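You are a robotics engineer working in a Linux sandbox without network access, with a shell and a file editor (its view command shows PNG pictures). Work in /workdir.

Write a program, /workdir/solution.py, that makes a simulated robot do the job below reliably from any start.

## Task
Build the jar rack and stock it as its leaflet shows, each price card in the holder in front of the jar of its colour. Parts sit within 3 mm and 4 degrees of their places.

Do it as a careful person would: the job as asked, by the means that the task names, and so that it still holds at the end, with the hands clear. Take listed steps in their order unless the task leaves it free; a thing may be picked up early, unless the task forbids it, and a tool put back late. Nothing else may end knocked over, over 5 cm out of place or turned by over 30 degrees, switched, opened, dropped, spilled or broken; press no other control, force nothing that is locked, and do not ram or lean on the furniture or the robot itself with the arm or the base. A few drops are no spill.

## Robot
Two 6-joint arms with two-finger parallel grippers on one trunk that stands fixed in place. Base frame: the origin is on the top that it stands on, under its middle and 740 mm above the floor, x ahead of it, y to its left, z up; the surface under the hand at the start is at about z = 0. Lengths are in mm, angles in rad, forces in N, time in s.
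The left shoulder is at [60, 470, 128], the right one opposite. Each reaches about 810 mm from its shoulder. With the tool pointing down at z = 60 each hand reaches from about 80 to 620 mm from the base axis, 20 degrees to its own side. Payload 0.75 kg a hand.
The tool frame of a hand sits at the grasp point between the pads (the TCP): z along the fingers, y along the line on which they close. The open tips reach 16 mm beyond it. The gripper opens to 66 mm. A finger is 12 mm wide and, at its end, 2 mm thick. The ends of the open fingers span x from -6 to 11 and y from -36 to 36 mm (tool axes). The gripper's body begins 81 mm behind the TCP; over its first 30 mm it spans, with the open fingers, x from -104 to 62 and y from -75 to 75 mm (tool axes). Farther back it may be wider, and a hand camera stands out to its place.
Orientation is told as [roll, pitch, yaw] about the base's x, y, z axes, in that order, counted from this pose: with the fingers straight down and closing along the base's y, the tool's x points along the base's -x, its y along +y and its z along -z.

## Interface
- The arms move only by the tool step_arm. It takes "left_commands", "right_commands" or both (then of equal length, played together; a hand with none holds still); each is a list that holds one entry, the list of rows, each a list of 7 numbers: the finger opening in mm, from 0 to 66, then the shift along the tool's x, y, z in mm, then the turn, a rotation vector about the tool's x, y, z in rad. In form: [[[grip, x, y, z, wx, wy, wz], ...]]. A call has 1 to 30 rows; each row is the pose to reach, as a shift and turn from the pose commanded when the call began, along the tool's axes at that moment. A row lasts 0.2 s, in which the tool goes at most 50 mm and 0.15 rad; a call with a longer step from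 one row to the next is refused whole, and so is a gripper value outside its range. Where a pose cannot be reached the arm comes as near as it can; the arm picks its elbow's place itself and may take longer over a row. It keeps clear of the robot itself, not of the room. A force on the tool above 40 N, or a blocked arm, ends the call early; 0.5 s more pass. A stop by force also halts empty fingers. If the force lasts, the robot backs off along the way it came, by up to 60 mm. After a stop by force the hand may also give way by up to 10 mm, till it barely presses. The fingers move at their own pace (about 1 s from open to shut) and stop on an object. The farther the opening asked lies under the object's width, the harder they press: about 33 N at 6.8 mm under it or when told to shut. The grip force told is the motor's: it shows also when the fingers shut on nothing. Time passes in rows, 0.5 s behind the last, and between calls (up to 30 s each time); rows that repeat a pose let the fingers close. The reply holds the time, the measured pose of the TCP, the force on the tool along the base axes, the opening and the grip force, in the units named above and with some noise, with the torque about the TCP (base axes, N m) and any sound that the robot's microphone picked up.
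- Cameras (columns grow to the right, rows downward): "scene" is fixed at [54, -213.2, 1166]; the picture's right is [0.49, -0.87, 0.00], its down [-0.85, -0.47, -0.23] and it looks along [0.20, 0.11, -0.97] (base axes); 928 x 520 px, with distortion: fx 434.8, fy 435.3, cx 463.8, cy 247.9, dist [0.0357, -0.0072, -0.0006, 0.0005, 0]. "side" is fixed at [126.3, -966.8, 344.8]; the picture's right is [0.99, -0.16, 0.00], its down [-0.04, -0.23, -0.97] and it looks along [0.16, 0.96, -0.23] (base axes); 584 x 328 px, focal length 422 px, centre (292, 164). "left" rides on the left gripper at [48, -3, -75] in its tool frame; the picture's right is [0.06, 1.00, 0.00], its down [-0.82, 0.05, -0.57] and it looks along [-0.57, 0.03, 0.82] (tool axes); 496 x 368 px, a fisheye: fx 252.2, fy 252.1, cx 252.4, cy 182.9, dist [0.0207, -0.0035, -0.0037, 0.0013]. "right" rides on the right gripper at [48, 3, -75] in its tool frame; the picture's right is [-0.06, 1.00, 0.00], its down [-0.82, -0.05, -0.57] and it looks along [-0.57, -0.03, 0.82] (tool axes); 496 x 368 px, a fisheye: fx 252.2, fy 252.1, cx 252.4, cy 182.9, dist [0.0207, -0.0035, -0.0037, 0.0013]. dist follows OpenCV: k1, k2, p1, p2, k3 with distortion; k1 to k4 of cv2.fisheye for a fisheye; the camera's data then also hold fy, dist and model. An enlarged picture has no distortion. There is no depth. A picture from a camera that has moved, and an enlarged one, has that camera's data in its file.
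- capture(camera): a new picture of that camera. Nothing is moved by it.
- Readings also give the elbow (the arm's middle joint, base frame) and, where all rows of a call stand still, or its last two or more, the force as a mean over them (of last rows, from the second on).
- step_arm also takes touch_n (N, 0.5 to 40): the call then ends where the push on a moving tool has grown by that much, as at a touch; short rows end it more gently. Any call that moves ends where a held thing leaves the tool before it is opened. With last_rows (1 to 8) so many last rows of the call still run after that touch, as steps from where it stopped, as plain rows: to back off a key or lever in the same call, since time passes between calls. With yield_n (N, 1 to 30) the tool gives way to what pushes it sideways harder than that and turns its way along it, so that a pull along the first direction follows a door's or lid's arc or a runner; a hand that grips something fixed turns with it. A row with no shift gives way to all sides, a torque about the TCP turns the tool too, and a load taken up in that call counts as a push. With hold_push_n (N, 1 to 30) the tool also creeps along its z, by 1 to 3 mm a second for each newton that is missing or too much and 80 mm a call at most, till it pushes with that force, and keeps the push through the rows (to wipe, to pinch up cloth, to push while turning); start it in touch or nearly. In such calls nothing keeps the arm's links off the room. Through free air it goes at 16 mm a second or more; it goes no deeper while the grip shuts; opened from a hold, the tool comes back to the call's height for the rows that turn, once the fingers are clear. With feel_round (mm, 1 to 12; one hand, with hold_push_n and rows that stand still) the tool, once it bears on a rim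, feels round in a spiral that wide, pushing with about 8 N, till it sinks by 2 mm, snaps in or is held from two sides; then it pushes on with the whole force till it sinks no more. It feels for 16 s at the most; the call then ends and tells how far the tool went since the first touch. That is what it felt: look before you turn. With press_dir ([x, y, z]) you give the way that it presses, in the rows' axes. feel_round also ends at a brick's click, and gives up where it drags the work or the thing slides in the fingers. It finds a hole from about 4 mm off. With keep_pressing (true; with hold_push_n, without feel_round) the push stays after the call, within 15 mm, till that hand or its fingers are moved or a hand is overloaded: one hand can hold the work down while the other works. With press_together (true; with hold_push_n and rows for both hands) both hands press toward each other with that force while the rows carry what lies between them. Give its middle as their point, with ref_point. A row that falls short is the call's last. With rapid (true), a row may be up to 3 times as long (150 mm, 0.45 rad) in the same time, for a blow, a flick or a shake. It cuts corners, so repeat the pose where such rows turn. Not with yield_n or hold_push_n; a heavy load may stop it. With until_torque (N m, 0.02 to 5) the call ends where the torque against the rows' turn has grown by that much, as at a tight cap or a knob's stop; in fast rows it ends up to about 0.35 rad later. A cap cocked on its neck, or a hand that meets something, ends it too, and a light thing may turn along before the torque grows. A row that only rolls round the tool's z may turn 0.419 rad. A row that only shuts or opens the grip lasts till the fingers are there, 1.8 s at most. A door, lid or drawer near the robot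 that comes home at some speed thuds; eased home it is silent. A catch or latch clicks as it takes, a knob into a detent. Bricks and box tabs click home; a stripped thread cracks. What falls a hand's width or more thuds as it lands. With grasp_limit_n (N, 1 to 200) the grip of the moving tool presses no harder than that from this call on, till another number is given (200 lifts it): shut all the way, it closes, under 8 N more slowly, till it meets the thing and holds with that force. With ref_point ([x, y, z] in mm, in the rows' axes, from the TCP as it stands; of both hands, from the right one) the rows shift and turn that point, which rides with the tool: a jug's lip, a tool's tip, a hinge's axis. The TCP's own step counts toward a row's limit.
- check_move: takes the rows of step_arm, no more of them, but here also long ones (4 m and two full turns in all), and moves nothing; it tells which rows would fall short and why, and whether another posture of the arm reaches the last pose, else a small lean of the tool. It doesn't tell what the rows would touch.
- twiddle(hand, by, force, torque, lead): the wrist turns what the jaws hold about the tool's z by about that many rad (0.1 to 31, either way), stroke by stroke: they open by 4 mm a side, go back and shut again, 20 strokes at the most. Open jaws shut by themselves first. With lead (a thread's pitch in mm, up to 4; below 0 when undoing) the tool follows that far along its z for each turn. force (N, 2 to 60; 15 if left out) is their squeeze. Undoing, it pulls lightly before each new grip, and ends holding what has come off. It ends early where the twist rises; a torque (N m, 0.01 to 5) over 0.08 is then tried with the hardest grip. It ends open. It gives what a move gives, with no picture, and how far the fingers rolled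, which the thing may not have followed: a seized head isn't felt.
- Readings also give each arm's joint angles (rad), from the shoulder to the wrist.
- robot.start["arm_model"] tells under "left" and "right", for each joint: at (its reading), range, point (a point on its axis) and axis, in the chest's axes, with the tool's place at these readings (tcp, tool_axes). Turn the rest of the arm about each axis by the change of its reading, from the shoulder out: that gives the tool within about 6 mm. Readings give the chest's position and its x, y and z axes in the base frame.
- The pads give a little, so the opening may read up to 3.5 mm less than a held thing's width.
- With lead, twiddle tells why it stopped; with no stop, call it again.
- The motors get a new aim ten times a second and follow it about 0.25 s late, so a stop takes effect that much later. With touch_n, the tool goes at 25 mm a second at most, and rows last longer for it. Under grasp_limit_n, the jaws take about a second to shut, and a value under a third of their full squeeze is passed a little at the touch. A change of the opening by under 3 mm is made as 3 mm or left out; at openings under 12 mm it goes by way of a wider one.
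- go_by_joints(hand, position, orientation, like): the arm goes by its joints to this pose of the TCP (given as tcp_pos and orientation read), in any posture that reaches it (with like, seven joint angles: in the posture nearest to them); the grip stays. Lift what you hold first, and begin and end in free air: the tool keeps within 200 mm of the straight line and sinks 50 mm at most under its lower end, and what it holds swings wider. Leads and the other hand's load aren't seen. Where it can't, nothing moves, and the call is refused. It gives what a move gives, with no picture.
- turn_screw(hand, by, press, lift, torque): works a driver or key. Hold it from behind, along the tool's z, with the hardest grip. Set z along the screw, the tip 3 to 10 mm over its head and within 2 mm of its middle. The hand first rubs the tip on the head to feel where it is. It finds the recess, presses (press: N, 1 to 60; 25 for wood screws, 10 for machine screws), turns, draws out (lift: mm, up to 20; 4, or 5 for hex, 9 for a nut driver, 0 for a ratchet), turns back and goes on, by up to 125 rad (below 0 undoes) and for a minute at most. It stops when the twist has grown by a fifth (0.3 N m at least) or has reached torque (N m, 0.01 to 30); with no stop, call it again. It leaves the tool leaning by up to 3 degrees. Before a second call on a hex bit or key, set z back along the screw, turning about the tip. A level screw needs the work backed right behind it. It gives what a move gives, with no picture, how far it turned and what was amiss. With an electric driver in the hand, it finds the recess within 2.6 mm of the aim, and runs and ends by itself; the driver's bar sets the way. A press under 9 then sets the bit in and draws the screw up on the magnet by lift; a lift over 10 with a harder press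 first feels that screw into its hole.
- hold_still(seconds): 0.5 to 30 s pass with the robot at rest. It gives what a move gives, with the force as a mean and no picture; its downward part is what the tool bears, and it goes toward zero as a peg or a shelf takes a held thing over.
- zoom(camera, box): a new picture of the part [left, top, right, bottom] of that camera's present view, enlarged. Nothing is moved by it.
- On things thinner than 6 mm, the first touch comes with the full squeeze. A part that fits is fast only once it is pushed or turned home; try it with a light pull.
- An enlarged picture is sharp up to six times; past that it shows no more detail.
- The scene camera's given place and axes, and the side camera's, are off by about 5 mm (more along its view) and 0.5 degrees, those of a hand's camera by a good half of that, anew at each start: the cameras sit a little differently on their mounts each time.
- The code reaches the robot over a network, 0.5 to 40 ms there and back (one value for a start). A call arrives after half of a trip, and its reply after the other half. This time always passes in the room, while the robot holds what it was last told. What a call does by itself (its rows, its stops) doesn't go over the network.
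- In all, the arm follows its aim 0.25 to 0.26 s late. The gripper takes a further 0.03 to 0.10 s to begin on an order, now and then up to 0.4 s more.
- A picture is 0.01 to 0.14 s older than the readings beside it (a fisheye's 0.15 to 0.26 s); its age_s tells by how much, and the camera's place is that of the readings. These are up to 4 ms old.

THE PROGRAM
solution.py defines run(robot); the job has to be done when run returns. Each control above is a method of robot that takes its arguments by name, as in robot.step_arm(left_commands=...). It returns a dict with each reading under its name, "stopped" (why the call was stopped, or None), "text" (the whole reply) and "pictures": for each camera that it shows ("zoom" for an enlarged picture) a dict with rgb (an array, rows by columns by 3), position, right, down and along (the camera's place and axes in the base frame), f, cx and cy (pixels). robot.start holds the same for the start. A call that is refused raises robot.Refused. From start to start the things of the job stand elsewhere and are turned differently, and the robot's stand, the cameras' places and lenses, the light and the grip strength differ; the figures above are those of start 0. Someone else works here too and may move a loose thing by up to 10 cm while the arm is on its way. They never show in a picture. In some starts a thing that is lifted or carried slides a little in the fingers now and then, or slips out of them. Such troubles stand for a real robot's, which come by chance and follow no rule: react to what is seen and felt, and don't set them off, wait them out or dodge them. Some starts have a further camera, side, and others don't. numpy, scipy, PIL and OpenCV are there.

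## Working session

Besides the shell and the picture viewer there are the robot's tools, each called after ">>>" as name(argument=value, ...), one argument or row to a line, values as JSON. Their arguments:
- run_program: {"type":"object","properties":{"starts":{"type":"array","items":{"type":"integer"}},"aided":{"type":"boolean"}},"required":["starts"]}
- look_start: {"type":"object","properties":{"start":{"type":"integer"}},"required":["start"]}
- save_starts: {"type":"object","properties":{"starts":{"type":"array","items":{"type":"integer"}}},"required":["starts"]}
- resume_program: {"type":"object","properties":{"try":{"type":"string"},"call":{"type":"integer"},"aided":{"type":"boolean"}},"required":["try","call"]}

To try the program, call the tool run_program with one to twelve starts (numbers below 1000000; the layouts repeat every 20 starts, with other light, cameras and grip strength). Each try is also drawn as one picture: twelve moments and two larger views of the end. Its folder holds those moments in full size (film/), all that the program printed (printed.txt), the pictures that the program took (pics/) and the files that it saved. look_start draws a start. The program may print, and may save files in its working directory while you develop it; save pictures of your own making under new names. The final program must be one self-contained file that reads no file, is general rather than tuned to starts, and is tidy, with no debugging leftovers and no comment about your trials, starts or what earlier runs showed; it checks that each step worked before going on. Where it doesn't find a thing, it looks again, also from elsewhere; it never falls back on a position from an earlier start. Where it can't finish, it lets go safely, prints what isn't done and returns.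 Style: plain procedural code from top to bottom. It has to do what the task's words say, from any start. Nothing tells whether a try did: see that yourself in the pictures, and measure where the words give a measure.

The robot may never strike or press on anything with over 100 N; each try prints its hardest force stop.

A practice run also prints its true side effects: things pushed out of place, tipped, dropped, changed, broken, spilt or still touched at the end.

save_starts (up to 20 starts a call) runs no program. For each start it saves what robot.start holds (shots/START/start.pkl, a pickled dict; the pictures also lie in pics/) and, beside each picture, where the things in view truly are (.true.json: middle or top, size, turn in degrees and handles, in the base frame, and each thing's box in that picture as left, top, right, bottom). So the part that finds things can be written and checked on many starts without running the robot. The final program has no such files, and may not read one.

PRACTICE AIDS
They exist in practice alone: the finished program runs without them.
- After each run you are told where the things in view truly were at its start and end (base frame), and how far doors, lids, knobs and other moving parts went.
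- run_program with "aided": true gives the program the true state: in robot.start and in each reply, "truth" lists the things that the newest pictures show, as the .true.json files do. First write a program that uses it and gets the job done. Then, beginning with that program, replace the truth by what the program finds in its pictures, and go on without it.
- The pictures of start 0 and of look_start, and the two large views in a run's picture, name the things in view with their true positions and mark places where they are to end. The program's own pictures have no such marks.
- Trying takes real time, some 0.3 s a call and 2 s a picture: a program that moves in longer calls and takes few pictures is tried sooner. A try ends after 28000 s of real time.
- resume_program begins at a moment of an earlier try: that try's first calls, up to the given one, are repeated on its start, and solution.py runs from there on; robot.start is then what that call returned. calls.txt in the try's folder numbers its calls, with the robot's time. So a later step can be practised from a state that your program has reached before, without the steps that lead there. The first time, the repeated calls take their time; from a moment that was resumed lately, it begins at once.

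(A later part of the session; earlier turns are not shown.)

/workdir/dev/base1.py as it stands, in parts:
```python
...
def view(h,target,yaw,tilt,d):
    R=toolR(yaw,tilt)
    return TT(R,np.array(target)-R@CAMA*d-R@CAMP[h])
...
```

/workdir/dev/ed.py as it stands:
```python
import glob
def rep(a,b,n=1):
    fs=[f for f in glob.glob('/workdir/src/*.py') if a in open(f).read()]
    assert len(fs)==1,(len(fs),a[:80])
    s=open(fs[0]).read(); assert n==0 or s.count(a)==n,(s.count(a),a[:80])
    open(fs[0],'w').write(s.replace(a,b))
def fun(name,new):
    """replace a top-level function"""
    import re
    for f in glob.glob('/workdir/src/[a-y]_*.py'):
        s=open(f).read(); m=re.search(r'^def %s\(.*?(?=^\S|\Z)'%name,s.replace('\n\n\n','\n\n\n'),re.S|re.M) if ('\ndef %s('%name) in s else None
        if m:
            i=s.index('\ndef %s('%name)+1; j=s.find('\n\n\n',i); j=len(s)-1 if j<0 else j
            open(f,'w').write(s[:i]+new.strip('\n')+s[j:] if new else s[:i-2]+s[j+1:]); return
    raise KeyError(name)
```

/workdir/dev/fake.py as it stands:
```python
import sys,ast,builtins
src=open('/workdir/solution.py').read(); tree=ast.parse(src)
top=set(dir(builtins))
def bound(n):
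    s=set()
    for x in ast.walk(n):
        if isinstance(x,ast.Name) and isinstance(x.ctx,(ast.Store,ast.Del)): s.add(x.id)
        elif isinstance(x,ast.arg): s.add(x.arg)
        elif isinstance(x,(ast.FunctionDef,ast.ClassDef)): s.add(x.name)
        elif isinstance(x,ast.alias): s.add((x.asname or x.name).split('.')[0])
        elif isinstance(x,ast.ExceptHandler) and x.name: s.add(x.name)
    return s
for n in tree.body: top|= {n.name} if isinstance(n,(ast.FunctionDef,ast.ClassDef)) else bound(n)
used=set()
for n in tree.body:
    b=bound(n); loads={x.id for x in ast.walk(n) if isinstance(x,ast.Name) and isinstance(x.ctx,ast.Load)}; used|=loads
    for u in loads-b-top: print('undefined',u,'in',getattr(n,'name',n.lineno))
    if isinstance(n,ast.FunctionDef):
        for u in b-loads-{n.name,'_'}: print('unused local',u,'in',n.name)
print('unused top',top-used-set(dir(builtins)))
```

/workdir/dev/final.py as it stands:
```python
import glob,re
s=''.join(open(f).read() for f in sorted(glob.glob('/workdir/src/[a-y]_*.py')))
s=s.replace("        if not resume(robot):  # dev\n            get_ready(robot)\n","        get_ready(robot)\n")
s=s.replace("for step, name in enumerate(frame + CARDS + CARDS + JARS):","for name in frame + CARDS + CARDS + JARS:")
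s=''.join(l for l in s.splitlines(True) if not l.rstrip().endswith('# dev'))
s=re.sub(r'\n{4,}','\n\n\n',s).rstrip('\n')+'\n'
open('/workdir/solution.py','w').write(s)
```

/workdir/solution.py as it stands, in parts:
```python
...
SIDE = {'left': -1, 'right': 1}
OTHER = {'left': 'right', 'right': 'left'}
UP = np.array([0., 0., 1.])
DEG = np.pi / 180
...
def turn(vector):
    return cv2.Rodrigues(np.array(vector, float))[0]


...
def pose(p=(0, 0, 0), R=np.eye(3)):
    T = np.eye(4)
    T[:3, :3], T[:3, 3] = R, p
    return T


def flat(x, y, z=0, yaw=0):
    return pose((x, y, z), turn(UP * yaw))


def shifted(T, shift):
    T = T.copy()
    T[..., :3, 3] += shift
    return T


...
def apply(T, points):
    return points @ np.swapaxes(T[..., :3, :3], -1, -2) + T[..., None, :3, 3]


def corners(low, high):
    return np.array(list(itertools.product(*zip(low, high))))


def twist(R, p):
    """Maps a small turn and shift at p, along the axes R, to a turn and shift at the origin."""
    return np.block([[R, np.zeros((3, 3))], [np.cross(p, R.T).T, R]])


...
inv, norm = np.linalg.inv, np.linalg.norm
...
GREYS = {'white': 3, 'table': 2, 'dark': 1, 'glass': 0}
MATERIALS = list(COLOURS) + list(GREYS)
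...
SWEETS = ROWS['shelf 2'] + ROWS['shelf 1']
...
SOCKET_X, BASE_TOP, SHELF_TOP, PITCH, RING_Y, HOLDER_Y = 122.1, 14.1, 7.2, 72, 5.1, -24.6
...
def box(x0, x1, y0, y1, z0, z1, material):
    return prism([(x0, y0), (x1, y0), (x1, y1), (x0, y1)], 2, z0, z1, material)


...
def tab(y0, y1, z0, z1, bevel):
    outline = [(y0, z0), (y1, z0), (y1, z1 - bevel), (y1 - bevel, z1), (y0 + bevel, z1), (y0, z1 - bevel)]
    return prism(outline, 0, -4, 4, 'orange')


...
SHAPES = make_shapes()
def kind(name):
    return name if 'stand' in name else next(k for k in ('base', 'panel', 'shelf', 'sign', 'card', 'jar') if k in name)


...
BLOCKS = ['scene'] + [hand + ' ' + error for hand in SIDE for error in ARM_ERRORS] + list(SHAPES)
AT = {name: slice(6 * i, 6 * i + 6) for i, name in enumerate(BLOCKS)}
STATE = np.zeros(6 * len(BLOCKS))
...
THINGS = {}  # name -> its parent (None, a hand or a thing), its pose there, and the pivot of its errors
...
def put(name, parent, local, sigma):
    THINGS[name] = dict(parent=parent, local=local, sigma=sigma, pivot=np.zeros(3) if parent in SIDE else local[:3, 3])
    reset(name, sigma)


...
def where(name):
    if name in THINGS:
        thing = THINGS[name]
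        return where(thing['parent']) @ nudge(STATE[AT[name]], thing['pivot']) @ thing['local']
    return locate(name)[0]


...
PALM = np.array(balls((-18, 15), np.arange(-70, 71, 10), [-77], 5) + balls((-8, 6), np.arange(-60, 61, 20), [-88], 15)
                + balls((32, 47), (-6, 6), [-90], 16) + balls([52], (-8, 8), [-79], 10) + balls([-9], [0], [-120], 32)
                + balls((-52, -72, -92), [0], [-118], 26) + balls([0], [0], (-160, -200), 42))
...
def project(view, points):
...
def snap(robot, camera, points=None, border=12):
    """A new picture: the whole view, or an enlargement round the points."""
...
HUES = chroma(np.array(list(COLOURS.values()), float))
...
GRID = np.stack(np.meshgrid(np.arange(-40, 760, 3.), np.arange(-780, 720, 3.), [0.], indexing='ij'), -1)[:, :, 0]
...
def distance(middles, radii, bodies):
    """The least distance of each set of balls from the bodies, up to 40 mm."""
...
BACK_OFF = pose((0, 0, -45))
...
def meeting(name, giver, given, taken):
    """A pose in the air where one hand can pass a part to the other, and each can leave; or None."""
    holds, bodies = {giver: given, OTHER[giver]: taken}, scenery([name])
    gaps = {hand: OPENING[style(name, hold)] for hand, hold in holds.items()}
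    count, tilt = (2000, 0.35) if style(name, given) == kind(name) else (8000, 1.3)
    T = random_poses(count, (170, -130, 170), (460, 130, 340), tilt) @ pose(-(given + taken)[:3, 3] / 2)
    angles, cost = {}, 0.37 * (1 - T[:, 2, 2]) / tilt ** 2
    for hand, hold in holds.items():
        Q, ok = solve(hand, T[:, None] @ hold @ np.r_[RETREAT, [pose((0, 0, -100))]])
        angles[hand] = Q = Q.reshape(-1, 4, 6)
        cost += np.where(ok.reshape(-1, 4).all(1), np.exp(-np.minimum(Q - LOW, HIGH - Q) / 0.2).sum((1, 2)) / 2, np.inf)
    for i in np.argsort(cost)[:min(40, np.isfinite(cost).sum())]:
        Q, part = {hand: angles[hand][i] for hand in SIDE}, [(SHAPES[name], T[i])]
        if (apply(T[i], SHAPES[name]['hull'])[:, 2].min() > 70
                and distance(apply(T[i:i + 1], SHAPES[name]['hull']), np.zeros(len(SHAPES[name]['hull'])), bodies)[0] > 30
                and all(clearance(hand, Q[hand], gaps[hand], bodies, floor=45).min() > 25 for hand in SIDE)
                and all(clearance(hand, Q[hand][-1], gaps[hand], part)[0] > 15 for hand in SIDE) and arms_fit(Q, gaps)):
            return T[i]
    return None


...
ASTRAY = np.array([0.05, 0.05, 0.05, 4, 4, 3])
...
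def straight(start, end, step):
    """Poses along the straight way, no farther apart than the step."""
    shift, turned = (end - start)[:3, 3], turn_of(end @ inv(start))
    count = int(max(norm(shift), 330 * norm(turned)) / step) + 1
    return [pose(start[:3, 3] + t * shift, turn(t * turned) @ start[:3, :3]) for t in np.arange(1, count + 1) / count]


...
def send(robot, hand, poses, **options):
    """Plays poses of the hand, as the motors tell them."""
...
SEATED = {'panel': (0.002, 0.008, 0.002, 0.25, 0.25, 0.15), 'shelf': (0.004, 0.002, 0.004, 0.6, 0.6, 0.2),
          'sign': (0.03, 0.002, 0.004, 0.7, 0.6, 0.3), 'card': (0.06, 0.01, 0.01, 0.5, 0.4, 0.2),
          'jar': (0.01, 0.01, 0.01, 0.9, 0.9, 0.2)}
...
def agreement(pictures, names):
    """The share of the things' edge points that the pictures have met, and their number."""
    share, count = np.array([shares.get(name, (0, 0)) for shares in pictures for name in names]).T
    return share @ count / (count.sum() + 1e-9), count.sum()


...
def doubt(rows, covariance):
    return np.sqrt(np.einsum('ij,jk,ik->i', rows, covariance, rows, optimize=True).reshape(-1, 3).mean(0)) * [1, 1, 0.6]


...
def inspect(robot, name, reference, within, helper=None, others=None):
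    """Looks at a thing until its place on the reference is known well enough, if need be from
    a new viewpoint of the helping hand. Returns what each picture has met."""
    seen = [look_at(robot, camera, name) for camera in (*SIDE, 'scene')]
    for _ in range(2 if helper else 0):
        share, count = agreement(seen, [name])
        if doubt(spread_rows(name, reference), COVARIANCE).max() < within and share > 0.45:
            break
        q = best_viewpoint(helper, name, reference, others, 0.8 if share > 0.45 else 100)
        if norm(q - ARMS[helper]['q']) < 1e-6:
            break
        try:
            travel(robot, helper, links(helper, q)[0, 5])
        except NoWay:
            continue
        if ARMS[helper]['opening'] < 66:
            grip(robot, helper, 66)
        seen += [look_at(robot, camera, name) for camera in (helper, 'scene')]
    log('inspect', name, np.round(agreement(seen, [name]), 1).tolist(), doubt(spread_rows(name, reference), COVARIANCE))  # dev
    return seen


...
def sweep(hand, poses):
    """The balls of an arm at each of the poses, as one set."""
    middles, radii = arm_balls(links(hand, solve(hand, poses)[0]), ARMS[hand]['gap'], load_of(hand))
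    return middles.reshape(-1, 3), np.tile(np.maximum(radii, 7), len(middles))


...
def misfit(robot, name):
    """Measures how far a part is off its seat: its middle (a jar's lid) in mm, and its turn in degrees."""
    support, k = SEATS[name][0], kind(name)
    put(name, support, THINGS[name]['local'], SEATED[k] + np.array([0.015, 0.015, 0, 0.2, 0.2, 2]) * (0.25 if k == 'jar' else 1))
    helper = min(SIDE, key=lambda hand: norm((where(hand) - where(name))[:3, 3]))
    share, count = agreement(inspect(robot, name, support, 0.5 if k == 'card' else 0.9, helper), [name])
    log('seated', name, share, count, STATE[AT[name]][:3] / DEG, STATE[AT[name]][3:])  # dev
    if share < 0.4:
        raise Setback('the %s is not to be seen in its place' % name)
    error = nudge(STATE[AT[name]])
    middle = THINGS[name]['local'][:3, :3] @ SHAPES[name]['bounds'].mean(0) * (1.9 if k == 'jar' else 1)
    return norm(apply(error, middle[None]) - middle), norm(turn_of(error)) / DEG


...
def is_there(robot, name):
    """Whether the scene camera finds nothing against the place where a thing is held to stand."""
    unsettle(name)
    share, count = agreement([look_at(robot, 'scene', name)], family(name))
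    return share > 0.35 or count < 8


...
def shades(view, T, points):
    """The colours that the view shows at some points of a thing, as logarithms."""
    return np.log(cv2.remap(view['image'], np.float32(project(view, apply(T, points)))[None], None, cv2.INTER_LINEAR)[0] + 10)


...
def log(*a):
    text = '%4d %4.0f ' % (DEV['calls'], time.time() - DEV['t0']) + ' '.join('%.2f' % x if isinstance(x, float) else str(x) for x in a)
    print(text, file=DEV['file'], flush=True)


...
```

```bash
cd /workdir; cat > dev/x.py <<'E'
from ed import *
rep("""    share, count = agreement(inspect(robot, name, support, 0.5 if k == 'card' else 0.9, helper), [name])
    log('seated', name, share, count, STATE[AT[name]][:3] / DEG, STATE[AT[name]][3:])  # dev
""","""    share = agreement(inspect(robot, name, support, 0.5 if k == 'card' else 0.9, helper), [name])[0]
    log('seated', name, share, STATE[AT[name]][:3] / DEG, STATE[AT[name]][3:])  # dev
""")
rep("""        share, count = agreement(seen, [name])
        if doubt(""","""        share = agreement(seen, [name])[0]
        if doubt(""")
E
python3 dev/x.py; python3 dev/final.py; python3 dev/fake.py; awk 'length>120{print FNR": "length": "$0}' solution.py
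```

```text
unused top {'run'}
158: 123:              box(-4, 4, 52.8, 75, 87.8, 164.8, 'orange'), tab(52.8, 61.2, 164.8, 187, 2.5), tab(66.5, 75, 164.8, 187, 2.5)]
273: 121:             J[:, AT[name + ' joints'].start + i] = twist(F[:3, :3], F[:3, 3])[:, axis] * (SIDE[name] if axis == 2 else 1)
561: 121:     rows, J = np.c_[np.cross(edges['point'], edges['slope']), edges['slope']], np.zeros((len(edges['body']), len(STATE)))
681: 138:     known = (uv > 0).all(2) & (uv < view['size'] - 1).all(2) & ((GRID[..., 0] < 575 - 45 * ('white' in materials)) | (GRID[..., 1] > -70))
683: 128:     others = [name for name in THINGS if name not in without and (materials[0] in GREYS or kind(name) not in ('base', 'shelf'))]
716: 125:     count, labels, stats, middles = cv2.connectedComponentsWithStats(cv2.morphologyEx(mask, cv2.MORPH_OPEN, np.ones((3, 3))))
723: 121:     return np.isin(labels, 1 + np.flatnonzero(norm(middles[1:] - middles[best], axis=1) < 0.6 * size[1])), unknown, scale
743: 135:         targets.append((view, scale, cv2.distanceTransform(np.uint8(~pixels & ~unknown), cv2.DIST_L2, 3) / scale, np.float32(samples)))
751: 127:             total += cdist(uv.reshape(-1, 2) / scale, samples).reshape(len(T), -1, 60).min(1).clip(size / 25, size / 4).mean(1)
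767: 134:         changes[..., :3, :3], changes[..., :3, 3] = changes[..., :3, :3] @ T[:, None, :3, :3], changes[..., :3, 3] + T[:, None, :3, 3]
790: 127: ROOM += [fixture((-200, y - half, 0), (65 + half, y + half, top)) for y in (-470, 470) for half, top in ((102, 96), (45, 175))]
894: 122:              'shelf': [((s, 0, z), y, abs(s) / 24 + cost) for s in (0, -PITCH, PITCH) for z, cost in ((12, -2), (15, 0))],
896: 138:              'card': [((s, 0, z), y, (s / 15) ** 2 + cost) for s in (0, -12, 12, -18, 18) for z, cost in ((25, 0), (34, 0.7), (38, 2.3))],
897: 140:              'jar': [((0, 0, z), turn(UP * a) @ x, cost) for a in np.arange(12) * 15 * DEG for z, cost in ((36, 0), (49, 1.5))]}[kind(name)]
903: 123:         if abs(lean) <= leans and distance(apply(grip, PALM[:, :3])[None], PALM[:, 3], [(SHAPES[name], np.eye(4))])[0] > 7:
921: 122:         grips.append(pose(spots[i] + (depth - 16) * along, np.c_[np.cross(closing * flip, along), closing * flip, along]))
1024: 122:                 and distance(apply(T[i:i + 1], SHAPES[name]['hull']), np.zeros(len(SHAPES[name]['hull'])), bodies)[0] > 30
1232: 124:         send(robot, hand, straight(T, shifted(T, UP * max(0, 340 - T[2, 3]) + inward * max(0, 1 - 430 / norm(inward))), 25))
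1250: 124: CONTENTS = {'panel stand': {'panel 1': flat(-35, 0, 10), 'panel 2': flat(35, 0, 10)}, 'sign stand': {'sign': flat(0, 0, 8)}}
1294: 124:     score = share * count / (0.7 * count + 0.3 * count.max() + 3) * [1.06 if guess[0] in THINGS else 1 for guess in guesses]
1361: 122:         k = [AT[name].start + axis for name in BLOCKS if name == 'scene' or name in THINGS and not THINGS[name]['parent']]
1413: 126:     match = np.cos(np.angle(faces / HUES[[MATERIALS.index(colour) for colour in SWEETS], None])) * np.abs(faces).clip(0, 0.12)
1467: 127:     poses = [nudge(np.r_[0, angle, 0, -sunk * T[2, :3] * [1, 0, 1]], UP * 7) @ inv(T) @ where(name) for sunk, angle in changes]
1562: 123:     least = 0.6 if k == 'shelf' and THINGS[name]['parent'] is None else 0.4  # moved endwise, it still meets its long edges
1626: 124:     changes = [np.r_[0, 0, 0.012 * np.sin(1.5 * a), 1.6 * np.cos(a), 1.6 * np.sin(a), 0] for a in np.arange(16) * np.pi / 4]
1673: 122:         seen = inspect(robot, name, parent, (1.2, 0.5)[station], OTHER[hand], sweep(hand, np.r_[way, way[2:] @ BACK_OFF]))
1692: 129:     put(name, support, THINGS[name]['local'], SEATED[k] + np.array([0.015, 0.015, 0, 0.2, 0.2, 2]) * (0.25 if k == 'jar' else 1))
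1803: 134:     moved = [name for name in on_table if (name in names or seen[name][0] < 0.3 < 0.15 * seen[name][1]) and not is_there(robot, name)]
1814: 126:     return np.log(cv2.remap(view['image'], np.float32(project(view, apply(T, points)))[None], None, cv2.INTER_LINEAR)[0] + 10)
1827: 139:     costs = [1000 * shades(views[0], T, spot).std(0).mean() + 0.3 * norm(apply(T, foot) - apply(last, foot)) - 30 * T[2, 2] for T in poses]
1854: 133:         guesses += [(None, where(parent) @ local, 2 * ASTRAY)] + [(parent, local, 1.5 * np.array(SEATED[kind(name)]))] * bool(parent)
1861: 124:         views = [snap(robot, view['camera'], corners((x - 50, y - 50, z - 50), (x + 50, y + 50, z + 50))) for view in views]
```

```bash
cd /workdir; cp solution.py /tmp/before_wrap.py; cat > dev/x.py <<'E'
from ed import *
def wrap(a,b,indent):
    rep(a+' '+b, a+'\n'+' '*indent+b)
rep("""box(-4, 4, 52.8, 75, 87.8, 164.8, 'orange'), tab(52.8, 61.2, 164.8, 187, 2.5), tab(66.5, 75, 164.8, 187, 2.5)]""",
"""box(-4, 4, 52.8, 75, 87.8, 164.8, 'orange'),
             tab(52.8, 61.2, 164.8, 187, 2.5), tab(66.5, 75, 164.8, 187, 2.5)]""")
rep("""            J[:, AT[name + ' joints'].start + i] = twist(F[:3, :3], F[:3, 3])[:, axis] * (SIDE[name] if axis == 2 else 1)
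""","""            sense = SIDE[name] if axis == 2 else 1
            J[:, AT[name + ' joints'].start + i] = twist(F[:3, :3], F[:3, 3])[:, axis] * sense
""")
rep("""    rows, J = np.c_[np.cross(edges['point'], edges['slope']), edges['slope']], np.zeros((len(edges['body']), len(STATE)))
""","""    rows = np.c_[np.cross(edges['point'], edges['slope']), edges['slope']]
    J = np.zeros((len(edges['body']), len(STATE)))
""")
rep("""    known = (uv > 0).all(2) & (uv < view['size'] - 1).all(2) & ((GRID[..., 0] < 575 - 45 * ('white' in materials)) | (GRID[..., 1] > -70))
""","""    known = (uv > 0).all(2) & (uv < view['size'] - 1).all(2)
    known &= (GRID[..., 0] < 575 - 45 * ('white' in materials)) | (GRID[..., 1] > -70)  # not the leaflet
""")
wrap("others = [name for name in THINGS","if name not in without and (materials[0] in GREYS",14)
rep("""    count, labels, stats, middles = cv2.connectedComponentsWithStats(cv2.morphologyEx(mask, cv2.MORPH_OPEN, np.ones((3, 3))))
""","""    mask = cv2.morphologyEx(mask, cv2.MORPH_OPEN, np.ones((3, 3)))
    count, labels, stats, middles = cv2.connectedComponentsWithStats(mask)
""")
rep("""    return np.isin(labels, 1 + np.flatnonzero(norm(middles[1:] - middles[best], axis=1) < 0.6 * size[1])), unknown, scale
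""","""    pieces = 1 + np.flatnonzero(norm(middles[1:] - middles[best], axis=1) < 0.6 * size[1])
    return np.isin(labels, pieces), unknown, scale
""")
rep("""        targets.append((view, scale, cv2.distanceTransform(np.uint8(~pixels & ~unknown), cv2.DIST_L2, 3) / scale, np.float32(samples)))
""","""        gaps = cv2.distanceTransform(np.uint8(~pixels & ~unknown), cv2.DIST_L2, 3) / scale
        targets.append((view, scale, gaps, np.float32(samples)))
""")
rep("""            total += cdist(uv.reshape(-1, 2) / scale, samples).reshape(len(T), -1, 60).min(1).clip(size / 25, size / 4).mean(1)
""","""            unmet = cdist(uv.reshape(-1, 2) / scale, samples).reshape(len(T), -1, 60).min(1)
            total += unmet.clip(size / 25, size / 4).mean(1)
""")
rep("""        changes[..., :3, :3], changes[..., :3, 3] = changes[..., :3, :3] @ T[:, None, :3, :3], changes[..., :3, 3] + T[:, None, :3, 3]
""","""        changes[..., :3, :3] = changes[..., :3, :3] @ T[:, None, :3, :3]
        changes[..., :3, 3] += T[:, None, :3, 3]
""")
wrap("(65 + half, y + half, top))","for y in (-470, 470)",9)
wrap("y, abs(s) / 24 + cost)","for s in (0, -PITCH, PITCH) for z",23)
wrap("(s / 15) ** 2 + cost)","for s in (0, -12",22)
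wrap("turn(UP * a) @ x, cost)","for a in np.arange(12)",21)
rep("""        if abs(lean) <= leans and distance(apply(grip, PALM[:, :3])[None], PALM[:, 3], [(SHAPES[name], np.eye(4))])[0] > 7:
""","""        palm = apply(grip, PALM[:, :3])[None]
        if abs(lean) <= leans and distance(palm, PALM[:, 3], [(SHAPES[name], np.eye(4))])[0] > 7:
""")
rep("""        grips.append(pose(spots[i] + (depth - 16) * along, np.c_[np.cross(closing * flip, along), closing * flip, along]))
""","""        axes = np.c_[np.cross(closing * flip, along), closing * flip, along]
        grips.append(pose(spots[i] + (depth - 16) * along, axes))
""")
rep("""        Q, part = {hand: angles[hand][i] for hand in SIDE}, [(SHAPES[name], T[i])]
        if (apply(T[i], SHAPES[name]['hull'])[:, 2].min() > 70
                and distance(apply(T[i:i + 1], SHAPES[name]['hull']), np.zeros(len(SHAPES[name]['hull'])), bodies)[0] > 30
""","""        Q, part = {hand: angles[hand][i] for hand in SIDE}, [(SHAPES[name], T[i])]
        hull = apply(T[i], SHAPES[name]['hull'])
        if (hull[:, 2].min() > 70 and distance(hull[None], np.zeros(len(hull)), bodies)[0] > 30
""")
rep("""        send(robot, hand, straight(T, shifted(T, UP * max(0, 340 - T[2, 3]) + inward * max(0, 1 - 430 / norm(inward))), 25))
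""","""        shift = UP * max(0, 340 - T[2, 3]) + inward * max(0, 1 - 430 / norm(inward))
        send(robot, hand, straight(T, shifted(T, shift), 25))
""")
wrap("'panel 2': flat(35, 0, 10)},","'sign stand': {'sign'",12)
rep("""    score = share * count / (0.7 * count + 0.3 * count.max() + 3) * [1.06 if guess[0] in THINGS else 1 for guess in guesses]
""","""    favour = [1.06 if guess[0] in THINGS else 1 for guess in guesses]
    score = share * count / (0.7 * count + 0.3 * count.max() + 3) * favour
""")
wrap("k = [AT[name].start + axis for name in BLOCKS","if name == 'scene'",13)
rep("""    match = np.cos(np.angle(faces / HUES[[MATERIALS.index(colour) for colour in SWEETS], None])) * np.abs(faces).clip(0, 0.12)
""","""    hues = HUES[[MATERIALS.index(colour) for colour in SWEETS], None]
    match = np.cos(np.angle(faces / hues)) * np.abs(faces).clip(0, 0.12)
""")
wrap("@ inv(T) @ where(name)","for sunk, angle in changes]",13)
rep("""    least = 0.6 if k == 'shelf' and THINGS[name]['parent'] is None else 0.4  # moved endwise, it still meets its long edges
""","""    least = 0.6 if k == 'shelf' and THINGS[name]['parent'] is None else 0.4  # its long edges fit even if moved endwise
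""")
wrap("1.6 * np.sin(a), 0]","for a in np.arange(16)",15)
rep("""        seen = inspect(robot, name, parent, (1.2, 0.5)[station], OTHER[hand], sweep(hand, np.r_[way, way[2:] @ BACK_OFF]))
""","""        swept = sweep(hand, np.r_[way, way[2:] @ BACK_OFF])
        seen = inspect(robot, name, parent, (1.2, 0.5)[station], OTHER[hand], swept)
""")
rep("""    put(name, support, THINGS[name]['local'], SEATED[k] + np.array([0.015, 0.015, 0, 0.2, 0.2, 2]) * (0.25 if k == 'jar' else 1))
""","""    if_caught = np.array([0.015, 0.015, 0, 0.2, 0.2, 2]) * (0.25 if k == 'jar' else 1)
    put(name, support, THINGS[name]['local'], SEATED[k] + if_caught)
""")
rep("""    moved = [name for name in on_table if (name in names or seen[name][0] < 0.3 < 0.15 * seen[name][1]) and not is_there(robot, name)]
""","""    doubtful = [name for name in on_table if name in names or seen[name][0] < 0.3 and seen[name][1] > 2]
    moved = [name for name in doubtful if not is_there(robot, name)]
""")
rep("""    return np.log(cv2.remap(view['image'], np.float32(project(view, apply(T, points)))[None], None, cv2.INTER_LINEAR)[0] + 10)
""","""    uv = np.float32(project(view, apply(T, points)))
    return np.log(cv2.remap(view['image'], uv[None], None, cv2.INTER_LINEAR)[0] + 10)
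""")
rep("""    costs = [1000 * shades(views[0], T, spot).std(0).mean() + 0.3 * norm(apply(T, foot) - apply(last, foot)) - 30 * T[2, 2] for T in poses]
""","""    costs = [1000 * shades(views[0], T, spot).std(0).mean() + 0.3 * norm(apply(T, foot) - apply(last, foot))
             - 30 * T[2, 2] for T in poses]
""")
rep("""        guesses += [(None, where(parent) @ local, 2 * ASTRAY)] + [(parent, local, 1.5 * np.array(SEATED[kind(name)]))] * bool(parent)
""","""        guesses.append((None, where(parent) @ local, 2 * ASTRAY))
        if parent:
            guesses.append((parent, local, 1.5 * np.array(SEATED[kind(name)])))
""")
rep("""        views = [snap(robot, view['camera'], corners((x - 50, y - 50, z - 50), (x + 50, y + 50, z + 50))) for view in views]
""","""        views = [snap(robot, view['camera'], corners(-50 * np.ones(3), 50 * np.ones(3)) + (x, y, z)) for view in views]
""")
E
python3 dev/x.py; python3 dev/final.py; python3 dev/fake.py; awk 'length>120{print FNR": "length": "$0}' solution.py; python3 -m pyflakes solution.py 2>&1 | head; grep -n "#" solution.py | grep -v "# ------"; wc solution.py; diff /tmp/before_wrap.py solution.py | grep -c '^>'
```

```text
unused top {'run'}
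python3.13: No module named pyflakes
183:        shapes[jar]['inset'] += 2  # a round rim has no corners to keep away from
208:# Per kind of part: its width in the fingers, the opening for taking it, the heights over its seat at
209:# which it can catch, where it is brought first (seen from the seat), how far it is lifted when taken,
210:# and the height over its seat to which the soft arm is aimed last.
229:THINGS = {}  # name -> its parent (None, a hand or a thing), its pose there, and the pivot of its errors
230:LOST = set()  # things that are not where the filter holds them to be
231:TAKEN_FROM = {}  # part -> what it last stood on, and its pose there
232:ARMS = {}  # hand -> its readings, its last command and its camera's data
381:CAMERAS = {}  # camera -> its lens, its given pose (on the hand, or in the room) and its white balance
685:    known &= (GRID[..., 0] < 575 - 45 * ('white' in materials)) | (GRID[..., 1] > -70)  # not the leaflet
794:# The camera's pole, the wall, the leaflet, the next workplace (just beyond this job's things) and the arms' feet.
954:SHUNNED = {hand: [] for hand in SIDE}  # joint angles at which the present step has met with a setback
1486:    if kind(name) == 'jar':  # it hangs under the pads, and so hardly turns
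1584:    least = 0.6 if k == 'shelf' and THINGS[name]['parent'] is None else 0.4  # its long edges fit even if moved endwise
1776:        if style(name, hold) == 'fallen shelf':  # its front can only be told from above
1889:    if poses and kind(name) == 'jar':  # only its lid has edges, which takes closer views
 1993 13313 98894 solution.py
63
```

```bash
cd /workdir; rm -rf /tmp/src_036; cp -r src /tmp/src_036; cp solution.py /tmp/solution_036.py; grep -n "open(\|pickle\|truth\|dev\b" solution.py; df -h /workdir | tail -1
```

```text
/dev/vda        252G   20G   62G  25% /
```

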